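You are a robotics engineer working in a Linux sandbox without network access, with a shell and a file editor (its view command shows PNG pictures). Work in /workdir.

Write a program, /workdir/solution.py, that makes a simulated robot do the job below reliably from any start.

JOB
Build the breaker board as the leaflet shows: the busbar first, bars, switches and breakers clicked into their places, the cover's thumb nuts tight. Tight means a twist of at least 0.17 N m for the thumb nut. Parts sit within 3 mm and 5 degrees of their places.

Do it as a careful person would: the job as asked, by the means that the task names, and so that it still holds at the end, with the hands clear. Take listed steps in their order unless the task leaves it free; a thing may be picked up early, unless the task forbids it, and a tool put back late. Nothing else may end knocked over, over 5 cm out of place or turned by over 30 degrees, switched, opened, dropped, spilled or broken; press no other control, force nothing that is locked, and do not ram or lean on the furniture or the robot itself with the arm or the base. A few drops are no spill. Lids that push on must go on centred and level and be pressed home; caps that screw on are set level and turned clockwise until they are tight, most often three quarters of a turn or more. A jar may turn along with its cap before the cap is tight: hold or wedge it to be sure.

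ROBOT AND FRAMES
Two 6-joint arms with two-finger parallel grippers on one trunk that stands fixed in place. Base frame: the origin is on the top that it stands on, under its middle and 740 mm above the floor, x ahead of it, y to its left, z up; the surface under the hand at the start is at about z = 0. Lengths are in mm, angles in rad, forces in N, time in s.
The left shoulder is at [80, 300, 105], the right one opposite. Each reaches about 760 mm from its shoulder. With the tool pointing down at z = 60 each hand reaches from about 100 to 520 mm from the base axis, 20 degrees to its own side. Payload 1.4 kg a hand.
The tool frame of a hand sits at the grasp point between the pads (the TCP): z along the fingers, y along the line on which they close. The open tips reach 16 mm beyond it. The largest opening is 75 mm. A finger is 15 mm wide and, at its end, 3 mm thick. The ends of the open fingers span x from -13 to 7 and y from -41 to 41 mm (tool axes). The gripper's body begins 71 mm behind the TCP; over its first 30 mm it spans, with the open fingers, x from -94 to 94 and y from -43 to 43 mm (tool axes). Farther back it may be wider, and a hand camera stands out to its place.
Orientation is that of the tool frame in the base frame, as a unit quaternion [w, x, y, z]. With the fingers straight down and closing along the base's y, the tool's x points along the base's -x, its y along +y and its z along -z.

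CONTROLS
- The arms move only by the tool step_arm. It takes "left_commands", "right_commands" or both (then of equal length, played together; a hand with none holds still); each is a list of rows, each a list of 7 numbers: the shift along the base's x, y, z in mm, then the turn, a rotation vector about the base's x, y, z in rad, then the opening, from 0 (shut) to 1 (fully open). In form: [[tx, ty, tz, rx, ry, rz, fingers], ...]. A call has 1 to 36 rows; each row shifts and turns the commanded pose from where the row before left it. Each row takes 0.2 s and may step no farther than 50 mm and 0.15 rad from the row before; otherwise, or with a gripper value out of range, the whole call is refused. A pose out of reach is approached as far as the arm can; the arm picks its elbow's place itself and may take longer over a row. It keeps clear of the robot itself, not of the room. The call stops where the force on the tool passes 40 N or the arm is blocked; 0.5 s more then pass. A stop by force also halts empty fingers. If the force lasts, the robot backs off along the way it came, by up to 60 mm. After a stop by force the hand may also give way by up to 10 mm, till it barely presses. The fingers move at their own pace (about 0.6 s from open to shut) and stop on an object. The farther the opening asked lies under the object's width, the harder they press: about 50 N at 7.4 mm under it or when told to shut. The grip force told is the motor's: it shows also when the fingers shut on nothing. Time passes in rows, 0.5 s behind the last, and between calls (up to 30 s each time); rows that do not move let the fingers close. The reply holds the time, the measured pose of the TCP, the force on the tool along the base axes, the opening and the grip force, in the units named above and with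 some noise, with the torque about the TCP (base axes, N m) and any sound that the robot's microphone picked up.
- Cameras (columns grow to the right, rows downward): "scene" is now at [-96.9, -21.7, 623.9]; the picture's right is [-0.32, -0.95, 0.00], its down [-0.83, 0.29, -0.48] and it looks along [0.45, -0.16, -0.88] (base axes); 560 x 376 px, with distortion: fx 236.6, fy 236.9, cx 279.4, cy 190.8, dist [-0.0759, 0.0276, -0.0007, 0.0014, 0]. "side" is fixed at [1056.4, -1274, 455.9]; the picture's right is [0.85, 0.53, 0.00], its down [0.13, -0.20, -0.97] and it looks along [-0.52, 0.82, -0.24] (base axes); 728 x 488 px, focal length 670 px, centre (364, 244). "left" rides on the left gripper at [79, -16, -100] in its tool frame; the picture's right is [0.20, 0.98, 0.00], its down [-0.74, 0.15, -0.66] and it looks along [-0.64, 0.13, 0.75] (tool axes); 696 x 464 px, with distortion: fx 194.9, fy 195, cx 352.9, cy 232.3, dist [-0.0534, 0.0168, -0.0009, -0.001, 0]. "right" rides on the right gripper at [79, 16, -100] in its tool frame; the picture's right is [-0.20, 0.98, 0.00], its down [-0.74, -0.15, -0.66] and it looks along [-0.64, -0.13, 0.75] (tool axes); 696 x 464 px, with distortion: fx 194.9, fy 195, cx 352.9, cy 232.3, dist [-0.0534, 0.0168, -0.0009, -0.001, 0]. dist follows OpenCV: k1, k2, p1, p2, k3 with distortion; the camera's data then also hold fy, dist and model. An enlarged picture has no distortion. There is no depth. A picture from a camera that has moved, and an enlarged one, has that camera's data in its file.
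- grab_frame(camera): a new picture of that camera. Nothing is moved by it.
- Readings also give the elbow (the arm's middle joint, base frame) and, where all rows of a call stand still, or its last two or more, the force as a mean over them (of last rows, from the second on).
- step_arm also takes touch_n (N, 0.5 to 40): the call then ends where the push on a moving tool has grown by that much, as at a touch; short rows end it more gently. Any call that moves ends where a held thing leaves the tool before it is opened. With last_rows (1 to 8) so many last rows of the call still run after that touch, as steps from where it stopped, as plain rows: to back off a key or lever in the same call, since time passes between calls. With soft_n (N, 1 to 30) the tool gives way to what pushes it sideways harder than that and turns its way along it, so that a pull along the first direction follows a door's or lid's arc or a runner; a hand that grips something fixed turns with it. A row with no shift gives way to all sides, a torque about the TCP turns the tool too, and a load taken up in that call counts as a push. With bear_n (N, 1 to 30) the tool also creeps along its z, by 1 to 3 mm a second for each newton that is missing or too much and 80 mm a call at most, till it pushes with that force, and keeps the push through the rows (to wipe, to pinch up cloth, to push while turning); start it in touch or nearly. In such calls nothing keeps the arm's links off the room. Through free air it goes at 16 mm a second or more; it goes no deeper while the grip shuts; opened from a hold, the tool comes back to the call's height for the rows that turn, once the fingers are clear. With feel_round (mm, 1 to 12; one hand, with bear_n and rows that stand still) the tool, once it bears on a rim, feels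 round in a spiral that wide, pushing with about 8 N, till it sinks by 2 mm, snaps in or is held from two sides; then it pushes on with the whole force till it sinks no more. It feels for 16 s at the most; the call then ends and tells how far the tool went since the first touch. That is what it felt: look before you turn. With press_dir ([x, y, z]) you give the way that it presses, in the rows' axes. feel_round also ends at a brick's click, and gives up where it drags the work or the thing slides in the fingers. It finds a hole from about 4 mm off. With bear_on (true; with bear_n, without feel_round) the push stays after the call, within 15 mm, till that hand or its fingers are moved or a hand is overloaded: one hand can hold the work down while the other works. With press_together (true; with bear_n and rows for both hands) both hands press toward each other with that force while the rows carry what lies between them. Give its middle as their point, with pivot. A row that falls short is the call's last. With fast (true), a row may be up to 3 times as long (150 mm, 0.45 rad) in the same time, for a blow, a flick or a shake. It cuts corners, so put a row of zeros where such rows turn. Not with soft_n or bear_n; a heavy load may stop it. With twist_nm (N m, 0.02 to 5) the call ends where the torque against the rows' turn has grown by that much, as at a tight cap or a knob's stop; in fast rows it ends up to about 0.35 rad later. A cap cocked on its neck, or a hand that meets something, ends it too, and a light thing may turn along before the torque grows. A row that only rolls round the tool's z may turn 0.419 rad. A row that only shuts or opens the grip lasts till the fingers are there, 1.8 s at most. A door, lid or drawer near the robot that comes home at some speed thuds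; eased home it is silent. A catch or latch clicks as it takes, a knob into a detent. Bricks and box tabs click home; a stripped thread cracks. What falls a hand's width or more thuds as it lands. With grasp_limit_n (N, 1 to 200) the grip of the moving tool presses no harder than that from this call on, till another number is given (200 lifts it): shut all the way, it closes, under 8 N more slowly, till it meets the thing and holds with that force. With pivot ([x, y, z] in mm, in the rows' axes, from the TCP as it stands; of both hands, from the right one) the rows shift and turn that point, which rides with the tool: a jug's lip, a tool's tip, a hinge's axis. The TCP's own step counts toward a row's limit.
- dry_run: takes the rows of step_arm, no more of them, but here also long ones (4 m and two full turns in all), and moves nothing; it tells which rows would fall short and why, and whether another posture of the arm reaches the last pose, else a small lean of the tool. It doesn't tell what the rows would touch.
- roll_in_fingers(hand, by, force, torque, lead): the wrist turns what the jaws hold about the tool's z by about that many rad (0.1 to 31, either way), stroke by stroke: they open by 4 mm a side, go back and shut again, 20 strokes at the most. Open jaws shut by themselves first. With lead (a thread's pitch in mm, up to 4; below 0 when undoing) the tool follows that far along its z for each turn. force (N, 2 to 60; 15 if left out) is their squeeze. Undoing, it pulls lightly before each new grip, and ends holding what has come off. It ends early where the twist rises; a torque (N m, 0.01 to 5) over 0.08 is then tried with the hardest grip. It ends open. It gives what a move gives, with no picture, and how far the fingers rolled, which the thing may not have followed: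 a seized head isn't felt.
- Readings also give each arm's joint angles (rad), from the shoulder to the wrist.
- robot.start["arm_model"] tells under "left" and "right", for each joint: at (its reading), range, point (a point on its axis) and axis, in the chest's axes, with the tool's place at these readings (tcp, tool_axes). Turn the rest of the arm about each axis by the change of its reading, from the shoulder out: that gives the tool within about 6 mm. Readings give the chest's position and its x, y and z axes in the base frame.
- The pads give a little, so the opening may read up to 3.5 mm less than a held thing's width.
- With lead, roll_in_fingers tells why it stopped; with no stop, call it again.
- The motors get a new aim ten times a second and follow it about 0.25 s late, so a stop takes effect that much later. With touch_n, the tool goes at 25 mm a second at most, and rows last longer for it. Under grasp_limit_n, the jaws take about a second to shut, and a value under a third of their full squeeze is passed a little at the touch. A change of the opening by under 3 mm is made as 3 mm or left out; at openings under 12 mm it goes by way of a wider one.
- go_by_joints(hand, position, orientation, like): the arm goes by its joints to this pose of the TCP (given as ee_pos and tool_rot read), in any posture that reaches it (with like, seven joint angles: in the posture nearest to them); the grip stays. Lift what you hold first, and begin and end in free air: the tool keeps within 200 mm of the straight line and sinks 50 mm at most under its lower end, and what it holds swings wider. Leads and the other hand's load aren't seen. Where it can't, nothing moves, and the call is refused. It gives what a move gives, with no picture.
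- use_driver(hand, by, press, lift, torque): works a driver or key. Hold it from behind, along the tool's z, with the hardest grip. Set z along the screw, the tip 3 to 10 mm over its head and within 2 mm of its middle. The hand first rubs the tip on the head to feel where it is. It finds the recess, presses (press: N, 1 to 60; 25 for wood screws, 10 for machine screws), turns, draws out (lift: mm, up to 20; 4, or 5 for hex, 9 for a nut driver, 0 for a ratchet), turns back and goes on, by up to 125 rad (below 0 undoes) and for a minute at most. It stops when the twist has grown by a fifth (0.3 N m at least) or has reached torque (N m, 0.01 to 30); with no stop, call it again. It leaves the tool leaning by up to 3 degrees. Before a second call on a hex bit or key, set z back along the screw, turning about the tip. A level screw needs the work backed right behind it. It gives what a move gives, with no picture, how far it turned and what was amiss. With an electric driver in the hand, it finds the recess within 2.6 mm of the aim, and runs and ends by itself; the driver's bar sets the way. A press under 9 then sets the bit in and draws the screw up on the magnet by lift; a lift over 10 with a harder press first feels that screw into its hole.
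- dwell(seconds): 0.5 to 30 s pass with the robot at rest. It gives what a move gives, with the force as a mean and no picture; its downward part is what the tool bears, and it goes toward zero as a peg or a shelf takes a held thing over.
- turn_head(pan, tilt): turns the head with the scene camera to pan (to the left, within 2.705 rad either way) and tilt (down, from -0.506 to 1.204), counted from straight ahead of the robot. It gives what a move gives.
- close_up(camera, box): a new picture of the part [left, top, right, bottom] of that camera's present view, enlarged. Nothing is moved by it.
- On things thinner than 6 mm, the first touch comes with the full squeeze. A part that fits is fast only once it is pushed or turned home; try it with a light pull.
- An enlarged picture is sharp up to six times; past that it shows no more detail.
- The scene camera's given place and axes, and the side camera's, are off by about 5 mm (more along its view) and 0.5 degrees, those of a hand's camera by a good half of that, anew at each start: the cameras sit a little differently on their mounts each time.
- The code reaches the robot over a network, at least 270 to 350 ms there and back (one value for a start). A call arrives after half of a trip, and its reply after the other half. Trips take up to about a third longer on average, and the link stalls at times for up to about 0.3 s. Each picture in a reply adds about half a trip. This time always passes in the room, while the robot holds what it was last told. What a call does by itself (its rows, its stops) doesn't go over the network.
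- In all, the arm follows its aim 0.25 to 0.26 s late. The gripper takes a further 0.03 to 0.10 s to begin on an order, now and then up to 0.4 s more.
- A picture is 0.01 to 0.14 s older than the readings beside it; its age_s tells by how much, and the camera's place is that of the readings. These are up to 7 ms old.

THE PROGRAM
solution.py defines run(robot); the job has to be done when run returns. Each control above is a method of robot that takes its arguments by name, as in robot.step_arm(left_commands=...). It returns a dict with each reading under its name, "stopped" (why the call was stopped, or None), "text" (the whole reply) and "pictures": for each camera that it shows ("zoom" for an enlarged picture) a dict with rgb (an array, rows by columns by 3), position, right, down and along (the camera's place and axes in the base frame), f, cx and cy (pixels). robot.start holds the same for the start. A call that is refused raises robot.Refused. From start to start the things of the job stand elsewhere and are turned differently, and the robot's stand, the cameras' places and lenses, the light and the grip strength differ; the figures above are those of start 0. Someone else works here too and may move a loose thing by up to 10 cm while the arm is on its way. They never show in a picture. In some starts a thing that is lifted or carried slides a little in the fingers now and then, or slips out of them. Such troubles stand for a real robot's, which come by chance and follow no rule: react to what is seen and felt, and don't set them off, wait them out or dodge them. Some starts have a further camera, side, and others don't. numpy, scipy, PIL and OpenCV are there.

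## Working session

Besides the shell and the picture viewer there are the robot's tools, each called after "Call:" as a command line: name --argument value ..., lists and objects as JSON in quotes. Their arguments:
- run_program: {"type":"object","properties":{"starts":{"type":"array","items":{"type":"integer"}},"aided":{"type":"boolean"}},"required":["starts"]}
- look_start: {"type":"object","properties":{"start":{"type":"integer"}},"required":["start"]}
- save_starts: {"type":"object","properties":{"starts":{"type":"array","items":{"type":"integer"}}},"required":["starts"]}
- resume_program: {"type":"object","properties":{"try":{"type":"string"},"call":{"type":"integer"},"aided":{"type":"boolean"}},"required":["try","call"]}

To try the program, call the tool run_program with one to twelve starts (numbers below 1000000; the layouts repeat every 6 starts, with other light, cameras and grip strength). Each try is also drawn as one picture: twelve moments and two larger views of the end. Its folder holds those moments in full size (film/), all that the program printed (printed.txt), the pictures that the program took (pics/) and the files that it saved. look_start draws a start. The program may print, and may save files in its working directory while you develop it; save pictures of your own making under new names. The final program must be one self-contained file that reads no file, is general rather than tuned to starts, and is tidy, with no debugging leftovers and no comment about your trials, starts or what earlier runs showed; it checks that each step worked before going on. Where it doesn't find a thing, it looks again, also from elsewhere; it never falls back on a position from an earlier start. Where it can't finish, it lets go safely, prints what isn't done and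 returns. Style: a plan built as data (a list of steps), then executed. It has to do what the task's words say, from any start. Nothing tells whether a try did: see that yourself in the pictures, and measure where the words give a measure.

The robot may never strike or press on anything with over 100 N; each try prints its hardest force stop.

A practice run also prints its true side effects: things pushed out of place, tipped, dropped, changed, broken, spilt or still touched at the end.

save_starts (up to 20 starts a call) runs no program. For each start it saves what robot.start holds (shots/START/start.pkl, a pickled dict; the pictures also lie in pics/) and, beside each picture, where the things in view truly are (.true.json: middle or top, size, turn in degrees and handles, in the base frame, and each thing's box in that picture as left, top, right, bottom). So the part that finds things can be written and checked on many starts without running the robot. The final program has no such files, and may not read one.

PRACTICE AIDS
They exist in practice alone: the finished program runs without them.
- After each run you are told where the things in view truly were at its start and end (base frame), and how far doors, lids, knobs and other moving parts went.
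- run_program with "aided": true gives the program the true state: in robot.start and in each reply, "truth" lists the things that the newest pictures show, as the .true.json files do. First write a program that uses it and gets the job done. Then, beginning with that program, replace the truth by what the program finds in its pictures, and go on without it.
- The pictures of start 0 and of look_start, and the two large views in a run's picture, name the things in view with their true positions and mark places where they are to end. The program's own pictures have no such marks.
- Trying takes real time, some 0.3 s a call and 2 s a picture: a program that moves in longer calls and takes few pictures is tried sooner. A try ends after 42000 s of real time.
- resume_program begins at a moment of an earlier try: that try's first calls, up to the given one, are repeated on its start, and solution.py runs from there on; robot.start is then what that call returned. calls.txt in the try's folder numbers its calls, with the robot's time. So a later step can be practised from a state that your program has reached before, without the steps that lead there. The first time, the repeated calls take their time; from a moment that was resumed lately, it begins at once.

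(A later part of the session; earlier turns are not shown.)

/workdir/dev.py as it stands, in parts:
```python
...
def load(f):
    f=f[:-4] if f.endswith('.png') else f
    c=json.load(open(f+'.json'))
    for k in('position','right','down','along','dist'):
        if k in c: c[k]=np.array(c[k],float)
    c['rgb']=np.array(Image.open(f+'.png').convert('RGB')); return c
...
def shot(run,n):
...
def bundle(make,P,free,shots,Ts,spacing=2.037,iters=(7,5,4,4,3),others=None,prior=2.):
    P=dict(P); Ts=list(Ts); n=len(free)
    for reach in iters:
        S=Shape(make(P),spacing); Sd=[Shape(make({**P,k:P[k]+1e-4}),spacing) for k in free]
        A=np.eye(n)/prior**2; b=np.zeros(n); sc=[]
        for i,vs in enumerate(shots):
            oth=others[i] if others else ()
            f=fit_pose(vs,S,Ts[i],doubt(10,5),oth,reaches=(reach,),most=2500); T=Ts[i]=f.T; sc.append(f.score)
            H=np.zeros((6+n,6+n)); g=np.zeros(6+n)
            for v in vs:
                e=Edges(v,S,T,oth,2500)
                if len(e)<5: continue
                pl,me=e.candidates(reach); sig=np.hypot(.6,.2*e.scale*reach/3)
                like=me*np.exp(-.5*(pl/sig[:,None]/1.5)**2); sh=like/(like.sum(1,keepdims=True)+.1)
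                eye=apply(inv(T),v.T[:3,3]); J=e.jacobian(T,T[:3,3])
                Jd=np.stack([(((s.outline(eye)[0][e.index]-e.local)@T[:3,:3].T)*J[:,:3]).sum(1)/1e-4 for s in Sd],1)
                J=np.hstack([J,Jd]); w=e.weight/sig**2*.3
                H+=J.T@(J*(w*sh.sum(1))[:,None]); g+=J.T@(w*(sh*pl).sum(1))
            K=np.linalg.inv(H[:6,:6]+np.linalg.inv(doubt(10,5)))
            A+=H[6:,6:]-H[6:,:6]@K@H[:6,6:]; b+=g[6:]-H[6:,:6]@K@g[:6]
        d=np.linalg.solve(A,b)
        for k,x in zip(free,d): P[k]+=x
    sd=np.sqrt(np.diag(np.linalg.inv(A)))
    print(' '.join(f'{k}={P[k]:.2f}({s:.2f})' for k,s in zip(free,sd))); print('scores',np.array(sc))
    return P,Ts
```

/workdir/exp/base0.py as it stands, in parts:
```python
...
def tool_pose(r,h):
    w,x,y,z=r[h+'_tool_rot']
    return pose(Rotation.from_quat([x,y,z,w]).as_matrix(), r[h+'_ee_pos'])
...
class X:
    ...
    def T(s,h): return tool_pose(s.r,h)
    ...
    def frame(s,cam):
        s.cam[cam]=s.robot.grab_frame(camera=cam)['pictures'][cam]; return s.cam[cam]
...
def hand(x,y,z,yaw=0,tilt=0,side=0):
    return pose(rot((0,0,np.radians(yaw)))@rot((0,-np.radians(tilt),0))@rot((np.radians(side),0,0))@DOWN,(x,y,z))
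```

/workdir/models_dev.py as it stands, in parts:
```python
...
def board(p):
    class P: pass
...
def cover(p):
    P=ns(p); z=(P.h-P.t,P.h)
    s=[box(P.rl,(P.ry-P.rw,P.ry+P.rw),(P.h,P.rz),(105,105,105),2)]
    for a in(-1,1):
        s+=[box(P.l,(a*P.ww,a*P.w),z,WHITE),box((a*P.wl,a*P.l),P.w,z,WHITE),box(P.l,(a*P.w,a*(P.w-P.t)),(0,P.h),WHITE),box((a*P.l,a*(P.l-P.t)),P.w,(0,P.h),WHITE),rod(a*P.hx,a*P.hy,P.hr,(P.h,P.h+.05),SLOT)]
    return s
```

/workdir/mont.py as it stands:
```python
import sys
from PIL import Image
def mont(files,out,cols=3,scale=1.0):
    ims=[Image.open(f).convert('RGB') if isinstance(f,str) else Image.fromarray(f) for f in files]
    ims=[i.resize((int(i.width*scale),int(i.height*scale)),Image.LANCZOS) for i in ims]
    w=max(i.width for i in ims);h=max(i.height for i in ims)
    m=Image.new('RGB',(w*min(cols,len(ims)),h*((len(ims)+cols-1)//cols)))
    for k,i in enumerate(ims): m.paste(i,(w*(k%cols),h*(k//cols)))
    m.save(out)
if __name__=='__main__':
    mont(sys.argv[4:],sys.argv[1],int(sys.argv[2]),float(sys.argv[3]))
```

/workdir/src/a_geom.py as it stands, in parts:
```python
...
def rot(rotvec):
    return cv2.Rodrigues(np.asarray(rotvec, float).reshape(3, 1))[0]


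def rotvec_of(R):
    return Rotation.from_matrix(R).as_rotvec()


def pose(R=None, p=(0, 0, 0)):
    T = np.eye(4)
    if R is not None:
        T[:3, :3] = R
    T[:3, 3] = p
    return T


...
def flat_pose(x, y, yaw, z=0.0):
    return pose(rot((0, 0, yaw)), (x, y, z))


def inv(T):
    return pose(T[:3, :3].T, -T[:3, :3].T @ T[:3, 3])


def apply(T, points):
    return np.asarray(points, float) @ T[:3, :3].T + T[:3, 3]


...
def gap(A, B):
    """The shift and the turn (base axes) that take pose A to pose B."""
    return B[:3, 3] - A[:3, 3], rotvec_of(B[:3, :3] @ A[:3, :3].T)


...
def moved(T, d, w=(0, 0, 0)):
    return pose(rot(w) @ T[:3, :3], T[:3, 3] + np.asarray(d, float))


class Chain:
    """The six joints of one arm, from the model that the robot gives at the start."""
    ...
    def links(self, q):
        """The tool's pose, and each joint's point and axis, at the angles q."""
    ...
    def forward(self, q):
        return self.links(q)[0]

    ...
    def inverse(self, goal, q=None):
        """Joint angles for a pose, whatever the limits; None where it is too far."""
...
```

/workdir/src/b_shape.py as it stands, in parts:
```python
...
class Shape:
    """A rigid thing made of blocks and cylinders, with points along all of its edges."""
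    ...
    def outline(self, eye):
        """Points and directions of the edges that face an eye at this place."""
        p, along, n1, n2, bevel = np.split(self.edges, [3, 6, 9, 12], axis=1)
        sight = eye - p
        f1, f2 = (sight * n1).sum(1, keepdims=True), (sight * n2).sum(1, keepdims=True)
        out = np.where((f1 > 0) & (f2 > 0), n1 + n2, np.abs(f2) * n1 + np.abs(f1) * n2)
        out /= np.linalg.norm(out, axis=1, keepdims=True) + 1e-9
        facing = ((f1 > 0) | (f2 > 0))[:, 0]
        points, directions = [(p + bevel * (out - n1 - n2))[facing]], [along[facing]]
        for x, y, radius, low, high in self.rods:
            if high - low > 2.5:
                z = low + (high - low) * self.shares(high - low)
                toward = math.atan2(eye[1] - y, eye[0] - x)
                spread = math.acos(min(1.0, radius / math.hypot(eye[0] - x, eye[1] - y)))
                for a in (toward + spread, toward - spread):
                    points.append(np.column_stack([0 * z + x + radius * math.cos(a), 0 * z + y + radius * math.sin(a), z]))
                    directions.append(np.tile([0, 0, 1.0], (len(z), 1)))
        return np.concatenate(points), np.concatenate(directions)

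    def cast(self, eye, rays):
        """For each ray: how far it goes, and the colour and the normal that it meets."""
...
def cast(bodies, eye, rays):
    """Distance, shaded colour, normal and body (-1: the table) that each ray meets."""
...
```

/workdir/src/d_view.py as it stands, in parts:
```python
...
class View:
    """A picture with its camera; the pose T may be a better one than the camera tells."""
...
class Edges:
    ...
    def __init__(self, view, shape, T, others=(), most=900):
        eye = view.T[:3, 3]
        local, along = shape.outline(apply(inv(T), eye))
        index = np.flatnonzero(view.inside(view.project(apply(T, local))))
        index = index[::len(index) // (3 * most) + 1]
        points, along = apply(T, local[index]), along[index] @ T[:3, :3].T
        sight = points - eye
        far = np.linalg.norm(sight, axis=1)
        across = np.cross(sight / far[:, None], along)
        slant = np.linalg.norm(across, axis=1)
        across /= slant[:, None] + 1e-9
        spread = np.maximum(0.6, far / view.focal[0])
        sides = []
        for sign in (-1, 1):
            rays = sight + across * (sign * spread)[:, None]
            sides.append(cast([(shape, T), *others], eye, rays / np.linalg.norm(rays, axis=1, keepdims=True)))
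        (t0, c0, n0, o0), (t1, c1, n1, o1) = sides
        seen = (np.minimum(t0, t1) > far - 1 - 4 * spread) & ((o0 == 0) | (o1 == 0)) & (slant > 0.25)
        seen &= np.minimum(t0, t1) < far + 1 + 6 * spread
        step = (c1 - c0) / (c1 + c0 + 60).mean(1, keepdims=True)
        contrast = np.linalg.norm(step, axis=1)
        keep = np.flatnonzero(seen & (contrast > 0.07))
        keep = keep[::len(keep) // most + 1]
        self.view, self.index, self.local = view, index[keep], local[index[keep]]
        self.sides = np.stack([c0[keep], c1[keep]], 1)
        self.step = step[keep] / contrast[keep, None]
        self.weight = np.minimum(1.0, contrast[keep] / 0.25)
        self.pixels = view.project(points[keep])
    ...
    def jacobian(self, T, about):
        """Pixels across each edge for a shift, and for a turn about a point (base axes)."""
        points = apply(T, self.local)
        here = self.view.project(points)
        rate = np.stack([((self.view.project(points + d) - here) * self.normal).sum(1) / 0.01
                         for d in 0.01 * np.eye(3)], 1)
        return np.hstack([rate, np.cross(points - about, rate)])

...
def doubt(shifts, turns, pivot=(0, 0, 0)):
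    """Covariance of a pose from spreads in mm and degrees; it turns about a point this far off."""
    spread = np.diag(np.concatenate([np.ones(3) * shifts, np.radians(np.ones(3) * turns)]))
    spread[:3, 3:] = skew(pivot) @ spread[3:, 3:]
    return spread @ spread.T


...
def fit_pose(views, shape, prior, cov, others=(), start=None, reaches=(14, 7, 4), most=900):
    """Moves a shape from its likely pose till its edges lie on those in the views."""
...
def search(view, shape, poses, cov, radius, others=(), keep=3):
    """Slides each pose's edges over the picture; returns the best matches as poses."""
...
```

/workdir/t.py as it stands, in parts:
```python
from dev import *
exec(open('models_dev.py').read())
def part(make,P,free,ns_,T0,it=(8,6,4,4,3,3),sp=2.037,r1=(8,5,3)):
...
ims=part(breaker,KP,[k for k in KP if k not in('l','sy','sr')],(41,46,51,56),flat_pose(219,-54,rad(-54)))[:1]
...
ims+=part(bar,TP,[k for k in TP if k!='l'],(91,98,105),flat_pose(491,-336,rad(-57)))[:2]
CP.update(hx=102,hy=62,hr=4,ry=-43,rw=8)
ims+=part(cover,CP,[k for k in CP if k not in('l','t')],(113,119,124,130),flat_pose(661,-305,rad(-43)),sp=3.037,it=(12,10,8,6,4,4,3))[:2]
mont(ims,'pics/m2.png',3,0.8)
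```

View /workdir/pics/m2.png

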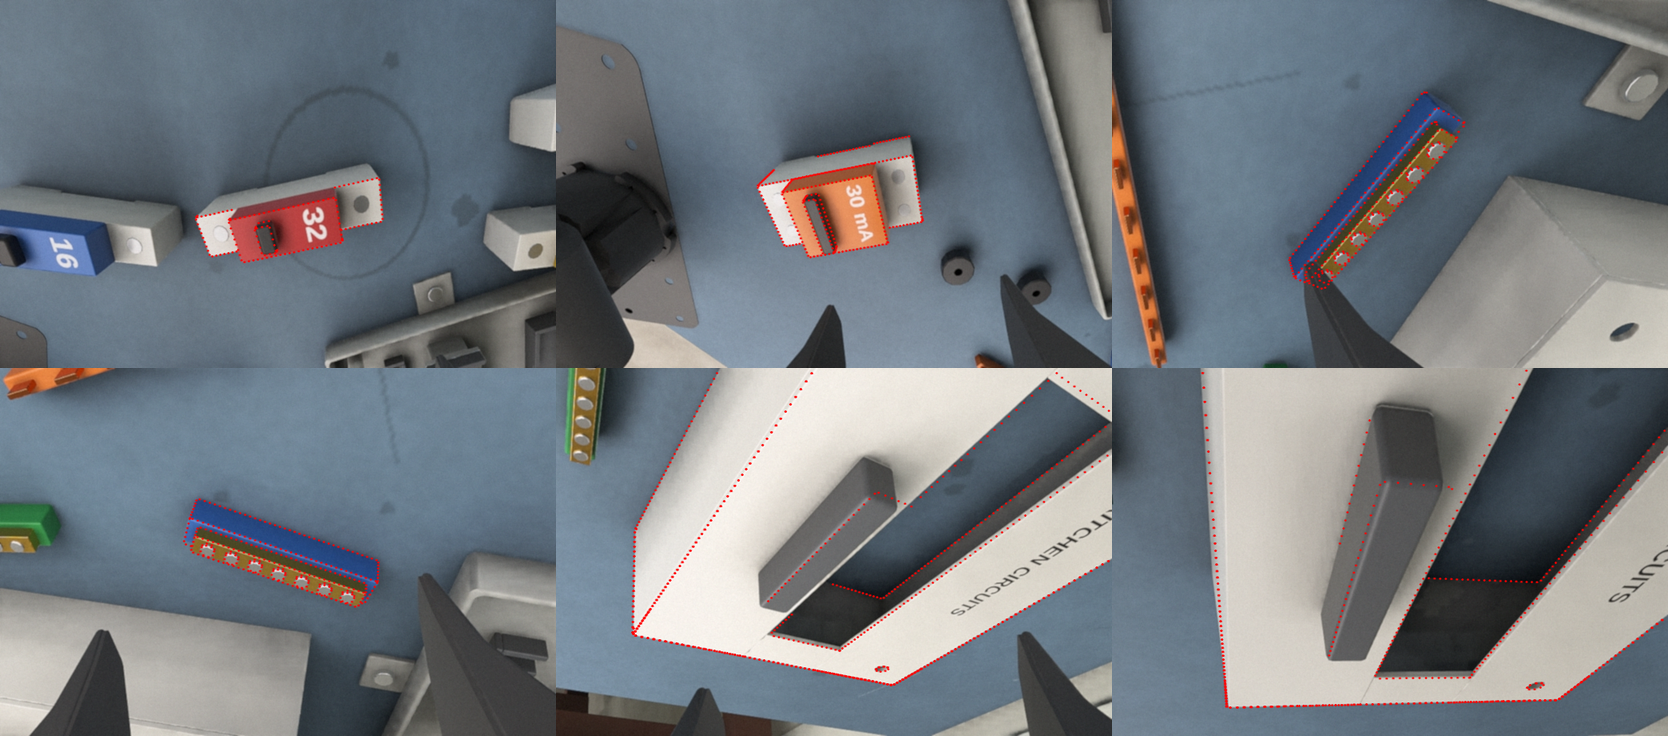

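```bash
cd /workdir; python3 - <<'E'
s=open('src/d_view.py').read()
old=s[s.index("        sides = []\n"):s.index("        step = (c1 - c0)")]
new='''        colours, own, clear = [], [], []
        for sign in (-1, 1):
            rays = sight + across * (sign * spread)[:, None]
            rays /= np.linalg.norm(rays, axis=1, keepdims=True)
            reach, colour, normal, owner = cast([(shape, T), *others], eye, rays)
            off_face = np.abs(((rays * reach[:, None] - sight) * normal).sum(1))
            own.append((owner == 0) & (off_face < 0.5 + spread) & (np.abs(reach - far) < 1 + 15 * spread))
            clear.append(own[-1] | (reach > far - 1 - 3 * spread))
            colours.append(colour)
        seen = (own[0] | own[1]) & clear[0] & clear[1] & (slant > 0.25)
        c0, c1 = colours
'''
s=s.replace(old,new)
open('src/d_view.py','w').write(s)
s=open('models_dev.py').read()
s=s.replace("rod(a*P.hx,a*P.hy,P.hr,(P.h,P.h+.05),SLOT)]","rod(a*P.hx,a*P.hy,P.hr,(P.h,P.h+.05),SLOT),box(P.l-P.t,(a*(P.w-P.t),a*(P.w-P.t-.1)),(0,P.h-P.t),(70,85,100)),box((a*(P.l-P.t),a*(P.l-P.t-.1)),P.w-P.t,(0,P.h-P.t),(70,85,100))]")
open('models_dev.py','w').write(s)
s=open('t.py').read()
s=s.replace("CP.update(hx=102,hy=62,hr=4,ry=-43,rw=8)","CP.update(hx=102,hy=62,hr=4,ry=-40,rw=6.5,h=62,rz=81,ww=23.5)").replace("mont(ims,'pics/m2.png',3,0.8)","mont(ims[-2:],'pics/m2.png',3,1)")
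open('t.py','w').write(s)
E
python3 t.py
cat > t2.py <<'E'
from dev import *
s=pickle.load(open('shots/6/start.pkl','rb'))
exec(open('exp/base0.py').read())
c=Chain(s['arm_model']['right'],np.array(s['chest position']))
log=pickle.load(open('runs/006_start6/log.pkl','rb'))
C=tool_pose(s,'right'); q=np.array(s['right_joint angles'])[c.USED]; qc=q.copy()
for h,rows,k,r in log[:24]:
    for row in rows: C=moved(C,row[:3],row[3:6])
    qn=np.array(r['right_joint angles'])[c.USED]; qcn=c.inverse(C,qn)
    print('dq cmd',((qcn-qc)*1000).round(),'dq',((qn-q)*1000).round(),'lag',((qcn-qn)*1000).round()); q=qn;qc=qcn
E
python3 t2.py
```

```text
w=8.76(0.05) sh=47.71(0.71) nl=22.29(0.08) nw=8.58(0.04) nz=68.26(0.87) gl=16.85(0.61) gz=3.62(0.55) lw=5.43(0.09) ly0=-11.22(0.13) ly1=-4.83(0.15) lz=76.15(0.94)
scores [0.63 0.62 0.71 0.71]
w=17.71(0.06) sh=47.17(0.83) nl=22.30(0.07) nw=17.58(0.06) nz=67.76(0.97) gl=14.33(1.08) gz=1.66(0.74) lw=14.29(0.12) ly0=-11.42(0.11) ly1=-5.04(0.13) lz=75.37(1.04)
scores [0.59 0.58 0.74]
w=3.51(0.02) h=13.04(0.49) tl=3.89(0.04) tw=0.98(0.02) tz=18.65(0.62) p=18.06(0.04)
scores [0.42 0.58 0.26]
w=6.49(0.08) h=13.94(0.33) bl=34.13(0.10) bw=3.98(0.05) bz=20.10(0.46) sp=9.40(0.03) sr=2.59(0.03) sz=21.32(0.48)
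scores [0.5  0.6  0.54]
w=83.93(0.07) h=65.06(0.07) wl=91.34(0.07) ww=23.35(0.04) rl=39.27(0.25) ry=-39.73(0.55) rw=2.75(0.52) rz=84.44(0.25) hx=101.79(0.14) hy=61.26(0.16) hr=3.88(0.10)
scores [0.55 0.6  0.42 0.63]
dq cmd [ 331.   34.  -88.   35.   14. -463.] dq [ 328.    9.  -59.   18.    0. -443.] lag [  3.  25. -29.  17.  14. -20.]
dq cmd [  3.  28. -32.  19.  15. -20.] dq [  0.  35. -42.  26.  10. -28.] lag [  6.  18. -19.  10.  19. -12.]
dq cmd [ 232. -163.  267. -367.  106. -736.] dq [ 234. -116.  230. -337.  109. -724.] lag [  4. -29.  18. -19.  16. -23.]
dq cmd [  2. -31.   8.  -4.  -5.  -7.] dq [  1. -34.   9.  -7.   1. -14.] lag [  4. -26.  17. -16.  10. -16.]
dq cmd [-229.  128. -231.  322. -141. 2327.] dq [-219.  130. -223.  316. -115. 2288.] lag [ -5. -28.  10. -10. -16.  23.]
dq cmd [ -9. -61.  85. -77. -28.  36.] dq [ -7. -66.  82. -73. -24.  42.] lag [ -7. -22.  12. -14. -20.  17.]
dq cmd [ 113.  -13.   -0.  103.   26. -333.] dq [  99.  -12.    7.   71.   -2. -300.] lag [  7. -23.   5.  18.   9. -16.]
dq cmd [ 17. -12.  14.  13.  33. -27.] dq [ 18.  -4.   2.  25.  28. -28.] lag [  5. -32.  17.   6.  14. -15.]
dq cmd [ 199. -330.  437.  -98.    9.  794.] dq [ 198. -343.  446.  -82.   10.  750.] lag [  7. -19.   8. -10.  13.  29.]
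dq cmd [ -4.  -0.  16. -40.  -3.  41.] dq [  0.  -2.  18. -44.   0.  49.] lag [  2. -17.   6.  -6.  10.  20.]
dq cmd [  170.   276.  -304.    34.   -29. -1406.] dq [  166.   246.  -279.    12.    -7. -1368.] lag [  6.  13. -19.  16. -11. -17.]
dq cmd [ 19.  26. -25.  22.   3. -23.] dq [ 19.  17. -18.  21.   0. -28.] lag [  6.  23. -27.  17.  -8. -12.]
dq cmd [ 271.  -84.  115.  -77.   87. -841.] dq [ 271.  -38.   79.  -52.   60. -834.] lag [  5. -23.   9.  -8.  18. -19.]
dq cmd [ -4. -47.  36. -28.  13. -12.] dq [  0. -52.  36. -28.  17. -16.] lag [  1. -19.   9.  -8.  15. -15.]
dq cmd [-238. -266.  328.  -57.   81. 1687.] dq [-230. -266.  330.  -63.   80. 1648.] lag [ -7. -19.   7.  -2.  16.  24.]
dq cmd [-10. -36.  40. -32.  -2.  34.] dq [ -9. -42.  42. -28.  -1.  38.] lag [ -8. -12.   5.  -7.  15.  20.]
dq cmd [-819. -108.   49.  146. -149.  162.] dq [-829. -127.   73.  121. -121.  159.] lag [  2.   7. -19.  19. -13.  23.]
dq cmd [ -3.   7.  -9.  21. -31.  -8.] dq [  0.   0.  -1.  22. -26.   2.] lag [ -1.  14. -27.  18. -18.  13.]
dq cmd [  391.   164.  -147.    -6.     9. -1188.] dq [  382.   166.  -150.     7.    -7. -1158.] lag [  8.  12. -24.   5.  -2. -17.]
dq cmd [  7. -22.  25. -29.   2. -34.] dq [  7.  -2.   0. -17.  -2. -36.] lag [  8.  -8.   1.  -8.   2. -15.]
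dq cmd [ 253. -137.  145.  -11.  -10. -895.] dq [ 253. -131.  137.  -11.   -3. -890.] lag [  8. -14.   9.  -7.  -4. -20.]
dq cmd [12. -9.  9. -5.  6.  6.] dq [11. -7.  7.  0.  2. -4.] lag [  8. -16.  12. -12.  -1. -10.]
dq cmd [-665.  350. -339.   -8.   19.  916.] dq [-651.  314. -298.  -22.   12.  880.] lag [ -5.  21. -29.   2.   6.  25.]
dq cmd [-19.  33. -43.  15.  -8.  29.] dq [-21.  32. -42.   2.  -2.  35.] lag [ -3.  22. -30.  15.  -0.  20.]
```

View /workdir/pics/m2.png

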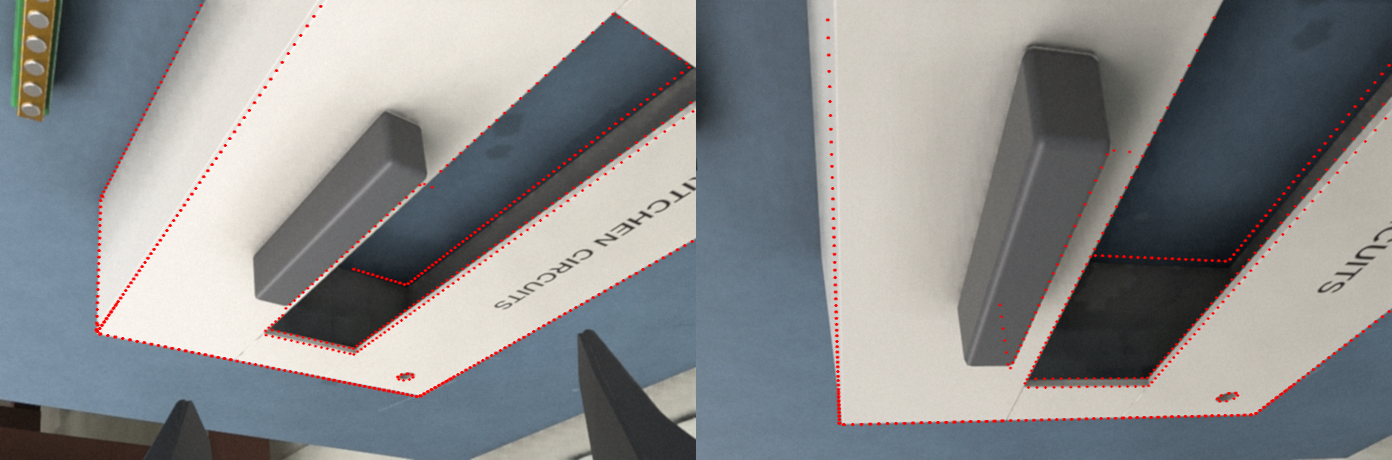

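```bash
cd /workdir; cat > exp/e3.py <<'E'
def run(robot):
    x=X(robot); h='right'; s=robot.start
    c=Chain(s['arm_model'][h],np.array(s['chest position']))
    B=flat_pose(420,-153,np.radians(-44.5))
    C=x.T(h); out=[]
    def cmd(q,n=1,tail=0):
        nonlocal C
        G=c.forward(q); d,w=gap(C,G)
        x.rows(h,[list(d/n)+list(w/n)+[1]]*n+[[0]*6+[1]]*tail); C=G
        out.append((q.copy(),np.array(x.r[h+'_joint angles'])[c.USED],x.T(h),x.r['t'],x.r[h+'_wrist_force']))
    q0=c.inverse(hand(380,-170,125,-20,3)); cmd(q0,12,2)
    sg=np.array([.3,1,-1,1,1,1])
    for a in list(range(0,48,3))+list(range(48,-48,-3))+list(range(-48,48,2))+list(range(48,0,-1)):
        cmd(q0+sg*a/1000)
        if a%12==0:
            x.frame(h)
    for a in (60,-60,-30,30,25,35,-10,-20,-25,-28,-30):
        cmd(q0+sg*a/1000,4,1); cmd(q0+sg*a/1000,1,4)
    pickle.dump(out,open('out.pkl','wb'))
E
./mk src/a_geom.py exp/base0.py exp/e3.py
python3 - <<'E'
s=open('src/b_shape.py').read()
s=s.replace('''        """Points and directions of the edges that face an eye at this place."""''','''        """Sharp corners, seen points and directions of the edges that face an eye at this place."""''')
s=s.replace("points, directions = [(p + bevel * (out - n1 - n2))[facing]], [along[facing]]","points, directions = [p[facing]], [along[facing]]")
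s=s.replace("        return np.concatenate(points), np.concatenate(directions)\n","        corners = np.concatenate(points)\n        points[0] = (p + bevel * (out - n1 - n2))[facing]\n        return corners, np.concatenate(points), np.concatenate(directions)\n")
open('src/b_shape.py','w').write(s)
s=open('src/d_view.py').read()
s=s.replace("local, along = shape.outline(","corners, local, along = shape.outline(").replace("        sight = points - eye\n","        sight = apply(T, corners[index]) - eye\n")
open('src/d_view.py','w').write(s)
s=open('dev.py').read()
s=s.replace("s.outline(eye)[0]","s.outline(eye)[1]")
open('dev.py','w').write(s)
E
python3 t.py
```

```text
w=8.77(0.05) sh=47.44(0.70) nl=22.29(0.08) nw=8.65(0.04) nz=67.84(0.86) gl=18.46(0.67) gz=3.60(0.52) lw=5.48(0.08) ly0=-11.25(0.13) ly1=-4.85(0.15) lz=75.69(0.93)
scores [0.63 0.65 0.71 0.71]
w=17.72(0.06) sh=47.20(0.82) nl=22.29(0.07) nw=17.69(0.06) nz=67.82(0.96) gl=15.15(0.86) gz=0.16(0.68) lw=14.42(0.12) ly0=-11.42(0.11) ly1=-4.86(0.11) lz=75.57(1.03)
scores [0.58 0.59 0.73]
w=3.53(0.02) h=13.01(0.49) tl=3.90(0.04) tw=0.98(0.02) tz=18.57(0.62) p=18.06(0.04)
scores [0.42 0.58 0.36]
w=6.47(0.08) h=14.00(0.34) bl=34.09(0.10) bw=3.98(0.05) bz=20.19(0.46) sp=9.39(0.03) sr=2.58(0.03) sz=21.39(0.48)
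scores [0.49 0.59 0.53]
w=83.82(0.06) h=64.76(0.07) wl=91.27(0.07) ww=23.54(0.04) rl=39.29(0.13) ry=-38.30(0.09) rw=4.80(0.06) rz=84.43(0.13) hx=101.80(0.15) hy=61.27(0.16) hr=3.88(0.10)
scores [0.53 0.55 0.41 0.59]
```

Call:
run_program --starts '[6]'

```text
start 6: the program ran to its end; ended at 203 s after 191 calls; force stops 0; side effects: none; picture: runs/007_start6/film.png
truly, at the start (base frame, mm): comb busbar middle [437.0, -408.0, 10.0], turned -21.0 degrees; breaker board cover middle [661.0, -305.0, 41.0], turned -43.0 degrees; blue neutral bar middle [491.0, -336.0, 10.0], turned -57.0 degrees; green earth bar middle [594.0, -419.0, 10.0], turned -34.0 degrees; black main switch middle [326.0, 147.0, 37.0], turned -11.0 degrees; orange safety switch middle [213.0, -238.0, 37.0], turned -66.0 degrees; red breaker middle [219.0, -54.0, 37.0], turned -54.0 degrees; yellow breaker middle [360.0, 1.0, 37.0], turned -58.0 degrees; yellow breaker middle [123.0, 44.0, 37.0], turned -71.0 degrees; blue breaker middle [126.0, -107.0, 37.0], turned -72.0 degrees; blue breaker middle [220.0, 194.0, 37.0], turned -43.0 degrees; green breaker middle [335.0, 50.0, 37.0], turned -49.0 degrees; thumb nut middle [300.0, -280.0, 9.0], turned -62.0 degrees; thumb nut middle [367.0, -284.0, 9.0], turned -48.0 degrees; torch middle [297.0, 410.0, 22.0], turned -25.0 degrees; leaflet middle [639.0, 34.0, 133.0], turned -44.0 degrees
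truly, at the end (base frame, mm): comb busbar middle [437.0, -408.0, 10.0], turned -21.0 degrees; breaker board cover middle [661.0, -305.0, 41.0], turned -43.0 degrees; blue neutral bar middle [491.0, -336.0, 10.0], turned -57.0 degrees; green earth bar middle [594.0, -419.0, 10.0], turned -34.0 degrees; black main switch middle [326.0, 147.0, 37.0], turned -11.0 degrees; orange safety switch middle [213.0, -238.0, 37.0], turned -66.0 degrees; red breaker middle [219.0, -54.0, 37.0], turned -54.0 degrees; yellow breaker middle [360.0, 1.0, 37.0], turned -58.0 degrees; yellow breaker middle [123.0, 44.0, 37.0], turned -71.0 degrees; blue breaker middle [126.0, -107.0, 37.0], turned -72.0 degrees; blue breaker middle [220.0, 194.0, 37.0], turned -43.0 degrees; green breaker middle [335.0, 50.0, 37.0], turned -49.0 degrees; thumb nut middle [300.0, -280.0, 9.0], turned -62.0 degrees; thumb nut middle [367.0, -284.0, 9.0], turned -48.0 degrees; torch middle [297.0, 410.0, 22.0], turned -25.0 degrees; leaflet middle [639.0, 34.0, 133.0], turned -44.0 degrees
```

```bash
cd /workdir; d=$(ls -d runs/*|tail -1); cat > t2.py <<E
from dev import *
import matplotlib; matplotlib.use('Agg'); import matplotlib.pyplot as plt
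o=pickle.load(open('$d/out.pkl','rb'))
qc=np.array([a[0] for a in o]);q=np.array([a[1] for a in o])
f,ax=plt.subplots(2,3,figsize=(15,8))
for j in range(6):
    a=ax.flat[j]; a.plot((qc[:-22,j]-qc[0,j])*1e3,(q[:-22,j]-qc[0,j])*1e3,'.-');a.plot((qc[-22:,j]-qc[0,j])*1e3,(q[-22:,j]-qc[0,j])*1e3,'x-',lw=.5);a.grid()
plt.tight_layout();plt.savefig('pics/m.png',dpi=90)
E
python3 t2.py
```

```text
Traceback (most recent call last):
  File "/workdir/t2.py", line 2, in <module>
    import matplotlib; matplotlib.use('Agg'); import matplotlib.pyplot as plt
    ^^^^^^^^^^^^^^^^^
ModuleNotFoundError: No module named 'matplotlib'
```

```bash
cd /workdir; cat >> dev.py <<'E'
def plot(series,w=500,h=350,title=''):
    im=np.full((h,w,3),255,np.uint8); X=np.concatenate([s[0] for s in series]);Y=np.concatenate([s[1] for s in series])
    x0,x1,y0,y1=X.min(),X.max()+1e-9,Y.min(),Y.max()+1e-9
    f=lambda x,y:(int(40+(x-x0)/(x1-x0)*(w-50)),int(h-20-(y-y0)/(y1-y0)*(h-35)))
    for k in range(5):
        x=x0+(x1-x0)*k/4;y=y0+(y1-y0)*k/4
        cv2.line(im,f(x,y0),f(x,y1),(220,)*3);cv2.line(im,f(x0,y),f(x1,y),(220,)*3)
        cv2.putText(im,f'{x:.3g}',(f(x,y0)[0]-15,h-5),0,.35,(0,0,0));cv2.putText(im,f'{y:.3g}',(0,f(x0,y)[1]),0,.35,(0,0,0))
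    cv2.putText(im,title,(60,12),0,.45,(0,0,0))
    for s,c in zip(series,[(0,0,255),(255,0,0),(0,160,0),(200,120,0),(160,0,160),(0,160,160)]):
        p=[f(x,y) for x,y in zip(*s)]
        cv2.polylines(im,[np.array(p)],False,c,1)
        for u in p: cv2.circle(im,u,2,c,-1)
    return im
E
cat > t2.py <<E
from dev import *
o=pickle.load(open('runs/007_start6/out.pkl','rb'))
qc=np.array([a[0] for a in o]);q=np.array([a[1] for a in o])
mont([plot([((qc[:-22,j]-qc[0,j])*1e3,(q[:-22,j]-qc[0,j])*1e3),((qc[-22:,j]-qc[0,j])*1e3,(q[-22:,j]-qc[0,j])*1e3)],title=str(j)) for j in range(6)],'pics/m.png',3)
E
python3 t2.py
```

```text
(no output)
```

View /workdir/pics/m.png

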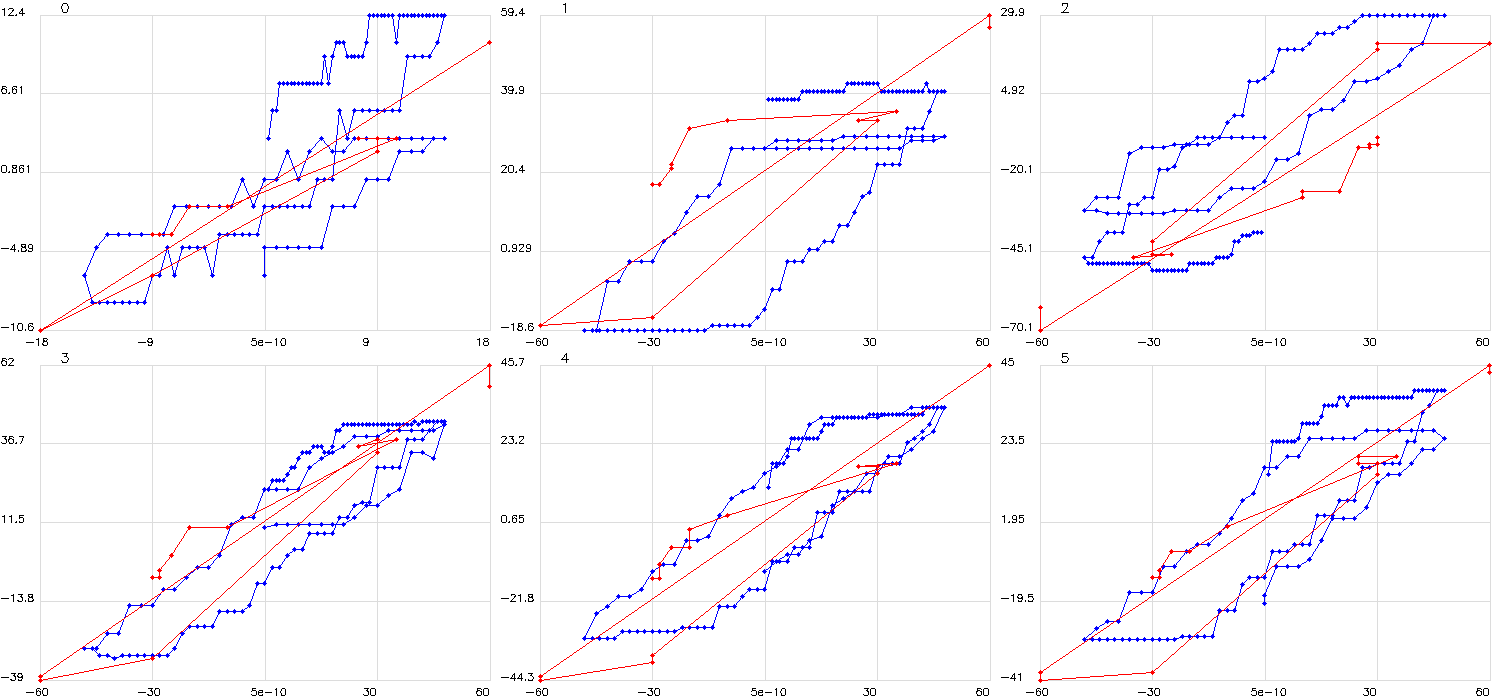

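```bash
cd /workdir; cat > t2.py <<'E'
from dev import *
exec(open('models_dev.py').read()); exec(open('exp/base0.py').read())
P,Ts=pickle.load(open('board2.pkl','rb'))
S=Shape(board(P),3)
s=pickle.load(open('shots/6/start.pkl','rb'))
c=Chain(s['arm_model']['right'],np.array(s['chest position']))
M=inv(tool_pose(s,'right'))@View(s['pictures']['right']).T; print(M)
B=flat_pose(420.7,-152.8,np.radians(-44.5))
data=[]
def add(run,n,T=None):
    vs=shot(run,n); cam=vs[0].T
    if T is None:
        E=moved(cam,(0,0,3),np.radians([0,-1.4,2.3])); T=cam@inv(E)@B
        cov=doubt(8,1)+doubt(0,2,cam[:3,3]-T[:3,3])
        f=max((fit_pose(vs[:1],S,T,cov,start=s,reaches=(6,4,3)) for s in search(vs[0],S,[T],cov,20)),key=lambda f:f.score)
    else: f=fit_pose(vs,S,T,doubt(5,3),reaches=(4,))
    data.append((run,n,cam,f.T,f.cov,f.score))
for (r,n),T in zip([('005_start6',n) for n in(15,22,29,36)]+[('006_start6',n) for n in(3,15,24,33)],Ts): add(r,n,T)
for n in (41,46,51,56,61,66,71,76,80,85,98): add('006_start6',n)
for f in sorted(glob.glob('runs/007_start6/pics/*right.png'))[1:]: add('007_start6',int(f.split('/')[-1][:3]))
pickle.dump(data,open('cal.pkl','wb'))
for run,n,cam,T,cov,sc in data:
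    tool=cam@inv(M); true=B@inv(T)@tool; d,w=gap(tool,true); q=c.inverse(tool)
    J=c.jacobian(q)[1]
    print(run[:3],n,round(sc,2),d.round(1),np.degrees(w).round(2),'sd',np.sqrt(np.diag(cov))[:3].max().round(2),np.degrees(np.sqrt(np.diag(cov))[3:].max()).round(2),'dq',(np.linalg.solve(J,np.r_[d,w])*1e3).round())
E
python3 t2.py
```

```text
[[ -0.2   -0.74  -0.64  76.63]
 [  0.98  -0.15  -0.13  14.44]
 [  0.    -0.66   0.76 -98.84]
 [  0.     0.     0.     1.  ]]
005 15 0.61 [ 2.3 -2.2  3.2] [-0.49 -1.54  2.27] sd 0.12 0.07 dq [ -4. -11.   5. -13.  -6. -46.]
005 22 0.66 [ 1.8 -1.3  3.2] [-0.16 -1.44  2.4 ] sd 0.09 0.06 dq [ -1. -17.  16. -19.  -5. -45.]
005 29 0.67 [-1.5 10.2  3.9] [-0.19 -1.31  2.72] sd 0.1 0.07 dq [ 28. -13.   4. -14.   0. -21.]
005 36 0.63 [ 9.6 -1.2  5.7] [ 0.38 -1.24  2.26] sd 0.08 0.06 dq [-14.   6. -28.  -1.  -6. -54.]
006 3 0.55 [ 6.3 -0.9  4.5] [ 0.68 -1.47  2.21] sd 0.05 0.04 dq [ -5.  -5. -16.  -7.  -2. -43.]
006 15 0.65 [ 9.5 -0.4  6. ] [ 0.04 -1.    2.3 ] sd 0.05 0.04 dq [-13.   7. -28.   0.  -5. -54.]
006 24 0.59 [-0.3 10.   4.5] [ 0.11 -1.45  2.65] sd 0.06 0.04 dq [ 28.  -0. -19.  -5.   5. -19.]
006 33 0.56 [0.7 6.4 3.9] [ 0.61 -1.34  2.23] sd 0.08 0.05 dq [ 18.  -4. -14.  -8.   1. -21.]
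006 41 0.33 [0.4 9.9 3.7] [ 0.27 -1.4   2.71] sd 0.6 0.34 dq [ 33.  12. -29.  -5.  11. -15.]
006 46 0.41 [ 6.7  3.1 -3.3] [-0.43 -1.83  1.65] sd 0.65 0.32 dq [  9.  13.  -7. -21.  29. -20.]
006 51 0.53 [8.6 0.5 1.6] [ 0.19 -0.86  2.24] sd 0.58 0.21 dq [-14.   1.  -6.  -8.   9. -54.]
006 56 0.41 [0.6 8.1 1.7] [-0.49 -0.53  2.47] sd 1.08 0.23 dq [ 28.  27. -32.   3.  11. -16.]
006 61 0.55 [ 4.6 11.5  3. ] [ 0.04 -2.1   2.44] sd 0.39 0.15 dq [ 56.  -8.  -9. -20.   1.  13.]
006 66 0.38 [5.8 3.6 4.1] [-0.35 -1.29  1.86] sd 0.7 0.27 dq [ 19.   9. -28.   1.  15. -14.]
006 71 0.46 [12.1  1.1  5.1] [ 0.35 -0.96  1.92] sd 0.34 0.17 dq [-22.  19. -36.   1.   6. -56.]
006 76 0.44 [3.7 4.  6. ] [ 0.01 -1.54  2.83] sd 0.28 0.15 dq [ 19. -11. -16.  -1.   0. -30.]
006 80 0.42 [3.8 2.9 5.7] [-0.02 -1.44  2.78] sd 0.26 0.13 dq [ 16. -13. -12.  -0.   1. -32.]
006 85 0.51 [2.7 9.9 4.9] [-0.03 -1.19  2.6 ] sd 0.4 0.16 dq [ 38. -12.  -8.  -2.  -0.  -7.]
006 98 0.29 [ 9.8 -2.1  5. ] [-0.39 -0.91  2.64] sd 0.6 0.23 dq [ -3.  19. -42.  11.  -7. -49.]
007 3 0.39 [5.2 0.7 2.4] [ 1.46 -0.87  2.7 ] sd 0.29 0.24 dq [ -7.   4. -16. -11. -20. -54.]
007 9 0.38 [4.4 0.4 2.4] [ 1.71 -1.19  2.7 ] sd 0.29 0.26 dq [ -8.  -7.  -1. -22. -23. -55.]
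007 15 0.41 [5.7 1.1 3.1] [ 1.51 -0.87  2.68] sd 0.28 0.25 dq [ -7.   5. -20. -10. -21. -54.]
007 21 0.4 [5.  1.6 2.8] [ 1.55 -1.01  2.63] sd 0.28 0.23 dq [ -5.  -0. -12. -15. -20. -51.]
007 27 0.38 [5.  1.2 3. ] [ 1.64 -0.99  2.53] sd 0.29 0.26 dq [ -7.  -2. -12. -16. -22. -51.]
007 32 0.39 [5.2 1.3 3.1] [ 1.38 -0.93  2.49] sd 0.28 0.24 dq [ -5.   2. -17. -12. -18. -49.]
007 38 0.38 [4.6 1.5 2.8] [ 1.31 -1.05  2.51] sd 0.28 0.25 dq [ -3.  -1. -11. -15. -16. -47.]
007 44 0.41 [4.4 1.7 2.7] [ 1.2  -1.03  2.55] sd 0.28 0.24 dq [ -2.  -1. -11. -15. -15. -46.]
007 50 0.39 [4.6 1.5 2.6] [ 1.36 -1.06  2.73] sd 0.28 0.24 dq [ -4.  -1. -10. -16. -18. -51.]
007 56 0.52 [-0.1  6.9  4.3] [ 0.23 -1.42  2.51] sd 0.25 0.18 dq [ 23. -12.  -4. -10.   3. -21.]
007 61 0.4 [4.3 2.  2.6] [ 1.3  -1.01  2.88] sd 0.29 0.24 dq [ -2.   1. -12. -14. -18. -52.]
007 67 0.53 [-0.4  6.7  4.1] [ 0.24 -1.5   2.59] sd 0.27 0.19 dq [ 23. -13.  -0. -12.   3. -23.]
007 73 0.41 [3.8 2.1 1.9] [ 1.13 -1.32  2.83] sd 0.33 0.23 dq [  0.  -5.  -2. -21. -15. -48.]
007 81 0.4 [3.6 2.2 2.1] [ 1.12 -1.43  2.83] sd 0.33 0.24 dq [  1.  -7.  -0. -23. -14. -48.]
007 89 0.41 [3.7 2.  2.3] [ 1.17 -1.47  2.78] sd 0.33 0.25 dq [  0.  -8.   0. -24. -14. -48.]
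007 98 0.53 [0.2 5.7 4.3] [ 0.5  -1.57  2.42] sd 0.3 0.21 dq [ 18. -15.   1. -15.  -1. -25.]
007 106 0.54 [0.1 5.6 4.6] [ 0.5  -1.64  2.34] sd 0.3 0.19 dq [ 18. -17.   2. -16.  -0. -23.]
007 114 0.39 [5.8 0.9 3.2] [ 1.48 -0.69  2.67] sd 0.31 0.25 dq [ -8.   9. -26.  -5. -23. -54.]
007 122 0.41 [5.1 0.9 3.1] [ 1.57 -0.92  2.73] sd 0.29 0.25 dq [ -8.   2. -15. -12. -22. -55.]
007 130 0.42 [4.8 1.4 3.3] [ 1.45 -0.99  2.62] sd 0.29 0.24 dq [ -5.   0. -14. -13. -19. -51.]
007 138 0.41 [5.3 1.5 3.5] [ 1.5  -0.88  2.56] sd 0.28 0.24 dq [ -6.   3. -20.  -9. -20. -50.]
007 153 0.39 [4.5 1.7 3.3] [ 1.45 -0.96  2.54] sd 0.28 0.25 dq [ -4.  -1. -13. -13. -19. -48.]
007 168 0.39 [3.9 2.2 2.9] [ 1.35 -1.14  2.6 ] sd 0.28 0.25 dq [ -1.  -5.  -7. -18. -16. -46.]
007 183 0.42 [4.  2.6 3.1] [ 1.17 -0.98  2.68] sd 0.28 0.23 dq [  1.   0. -14. -12. -14. -46.]
```

```bash
cd /workdir; cat > t3.py <<'E'
from dev import *
from scipy.optimize import least_squares
exec(open('exp/base0.py').read())
s=pickle.load(open('shots/6/start.pkl','rb'))
c=Chain(s['arm_model']['right'],np.array(s['chest position']))
M=inv(tool_pose(s,'right'))@View(s['pictures']['right']).T
data=pickle.load(open('cal.pkl','rb'))
data=data[:8]+[d for d in data[8:] if d[5]>0.5]
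qs=[c.inverse(d[2]@inv(M)) for d in data]
def grav(q):
    T,p,a=c.links(q); pts=[(p[1]+p[2])/2,(p[2]+p[3])/2,p[4],(p[5]+T[:3,3])/2]; m=[1.2,1.,.5,.9]
    tau=np.zeros(6)
    for k,(x,mm) in enumerate(zip(pts,m)):
        for j in range([2,3,5,6][k]): tau[j]+=np.cross(x-p[j],[0,0,-9.8*mm])@a[j]/1000
    return tau
G=[grav(q) for q in qs]
for mode in (0,1):
    def res(x,show=False):
        B=flat_pose(420.7+x[0],-152.8+x[1],np.radians(-44.5)+x[2]/100,x[21]); out=[]
        for d,q,g in zip(data,qs,G):
            cam=c.forward(q+x[3:9]/1000+mode*g*x[15:21]/1000)@pose(rot(x[12:15]/1000),x[9:12])@M
            e=np.concatenate(gap(d[3],d[2]@inv(cam)@B))
            tool=cam@inv(M); dd,w=gap(tool,B@inv(d[3])@d[2]@inv(M))
            if show: print(d[0][:3],d[1],dd.round(1),np.degrees(w).round(2))
            out+=list(dd/.5)+list(w/.003)
        return np.r_[out,x[:3]/10,x[3:9]/30,x[9:12]/5,x[12:15]/10,x[15:21]/5,x[21]]
    r=least_squares(res,np.zeros(22)); print(mode,r.cost,r.x.round(1)); res(r.x,True)
for k in range(18):
    s=pickle.load(open(f'shots/{k}/start.pkl','rb')); v=View(s['pictures']['right'])
    if k<8: print(k,(inv(tool_pose(s,'right'))@v.T)[:3,3],np.degrees(rotvec_of((inv(tool_pose(s,'right'))@v.T)[:3,:3]@M[:3,:3].T)),v.focal,v.centre,v.rgb.shape)
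E
python3 t3.py; python3 -c "
from PIL import Image
from mont import mont
import numpy as np
mont([np.array(Image.open(f'shots/{k}/pics/000_left.png'))[160:400,160:540] for k in range(8)],'pics/m.png',4,1.1)"
```

```text
0 100.8523460112228 [ -5.3  -3.6  -0.3   5.1  -5.1   9.1 -28.6   1.9 -30.9   8.2  -1.   -7.8  -3.7   1.   -3.3   0.    0.    0.    0.    0.    0.    2. ]
005 15 [ 0.4 -0.7  1. ] [-0.01  0.14 -0.03]
005 22 [ 0.2 -1.1  0.2] [-0.05  0.12  0.05]
005 29 [-1.   0.6  0.5] [0.14 0.28 0.37]
005 36 [-0.3  0.1  0.1] [ 0.22  0.01 -0.12]
006 3 [0.7 0.1 0.2] [ 0.22 -0.28 -0.23]
006 15 [-0.4 -0.1 -0.8] [-0.01  0.14 -0.02]
006 24 [-1.  -0.1 -0.3] [-0.31  0.14  0.22]
006 33 [ 0.7 -0.5 -0.4] [-0.14 -0.01 -0.22]
006 51 [-0.4  0.4 -3.1] [-0.74 -0.3  -0.18]
006 61 [ 0.5  1.  -0.9] [-0.04 -0.53 -0.  ]
006 85 [1.7 1.5 1.9] [0.15 0.09 0.17]
007 56 [-0.4  0.1  0.3] [-0.24 -0.07  0.06]
007 67 [-0.6  0.2  0. ] [-0.2  -0.1   0.14]
007 98 [ 0.1 -0.6  0.3] [ 0.07 -0.16 -0.02]
007 106 [-0.  -0.9  0.6] [ 0.07 -0.24 -0.11]
1 95.87839380705849 [ -5.4  -3.7  -0.3   5.1  -9.2   5.2 -27.9   1.2 -30.9   8.3  -1.1  -6.   -2.7   2.1  -3.2   0.    0.3   0.5   5.8   6.    1.6   1.3]
005 15 [ 0.7 -0.8  1. ] [ 0.07  0.01 -0.01]
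005 22 [ 0.3 -1.1  0.3] [ 0.03 -0.01  0.06]
005 29 [-0.7  0.7  0.5] [0.16 0.12 0.36]
005 36 [-0.3  0.1  0.2] [ 0.2   0.02 -0.12]
006 3 [0.5 0.  0.2] [ 0.19 -0.16 -0.23]
006 15 [-0.5 -0.1 -0.7] [-0.04  0.1  -0.04]
006 24 [-0.8 -0.1 -0.3] [-0.31  0.12  0.21]
006 33 [ 0.7 -0.5 -0.4] [-0.16  0.05 -0.22]
006 51 [-0.6  0.4 -3.1] [-0.84 -0.26 -0.19]
006 61 [ 0.4  0.9 -0.9] [-0.06 -0.42 -0.  ]
006 85 [1.4 1.5 1.8] [0.13 0.11 0.17]
007 56 [-0.5  0.1  0.2] [-0.26 -0.04  0.06]
007 67 [-0.6  0.2  0. ] [-0.21 -0.07  0.14]
007 98 [ 0.  -0.6  0.3] [ 0.07 -0.14 -0.02]
007 106 [-0.1 -0.8  0.5] [ 0.06 -0.21 -0.11]
0 [  79.45   16.89 -100.  ] [-0.04 -0.12  0.08] [194.9 195. ] [352.4 231.8] (464, 696, 3)
1 [  76.94   16.4  -100.09] [ 0.07 -0.14 -0.04] [194.9 195. ] [352.4 231.8] (464, 696, 3)
2 [  77.64   15.4  -100.13] [ 0.05 -0.01  0.  ] [194.9 195. ] [352.4 231.8] (464, 696, 3)
3 [  77.31   16.9  -100.16] [ 0.03 -0.14 -0.05] [194.9 195. ] [352.4 231.8] (464, 696, 3)
4 [ 78.67  15.   -99.95] [-0.03 -0.05 -0.06] [194.9 195. ] [352.4 231.8] (464, 696, 3)
5 [  77.93   15.79 -100.04] [ 0.   -0.06 -0.15] [194.9 195. ] [352.4 231.8] (464, 696, 3)
6 [ 76.63  14.44 -98.84] [0. 0. 0.] [194.9 195. ] [352.4 231.8] (464, 696, 3)
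7 [ 77.34  16.79 -99.98] [-0.1  -0.08 -0.18] [194.9 195. ] [352.4 231.8] (464, 696, 3)
```

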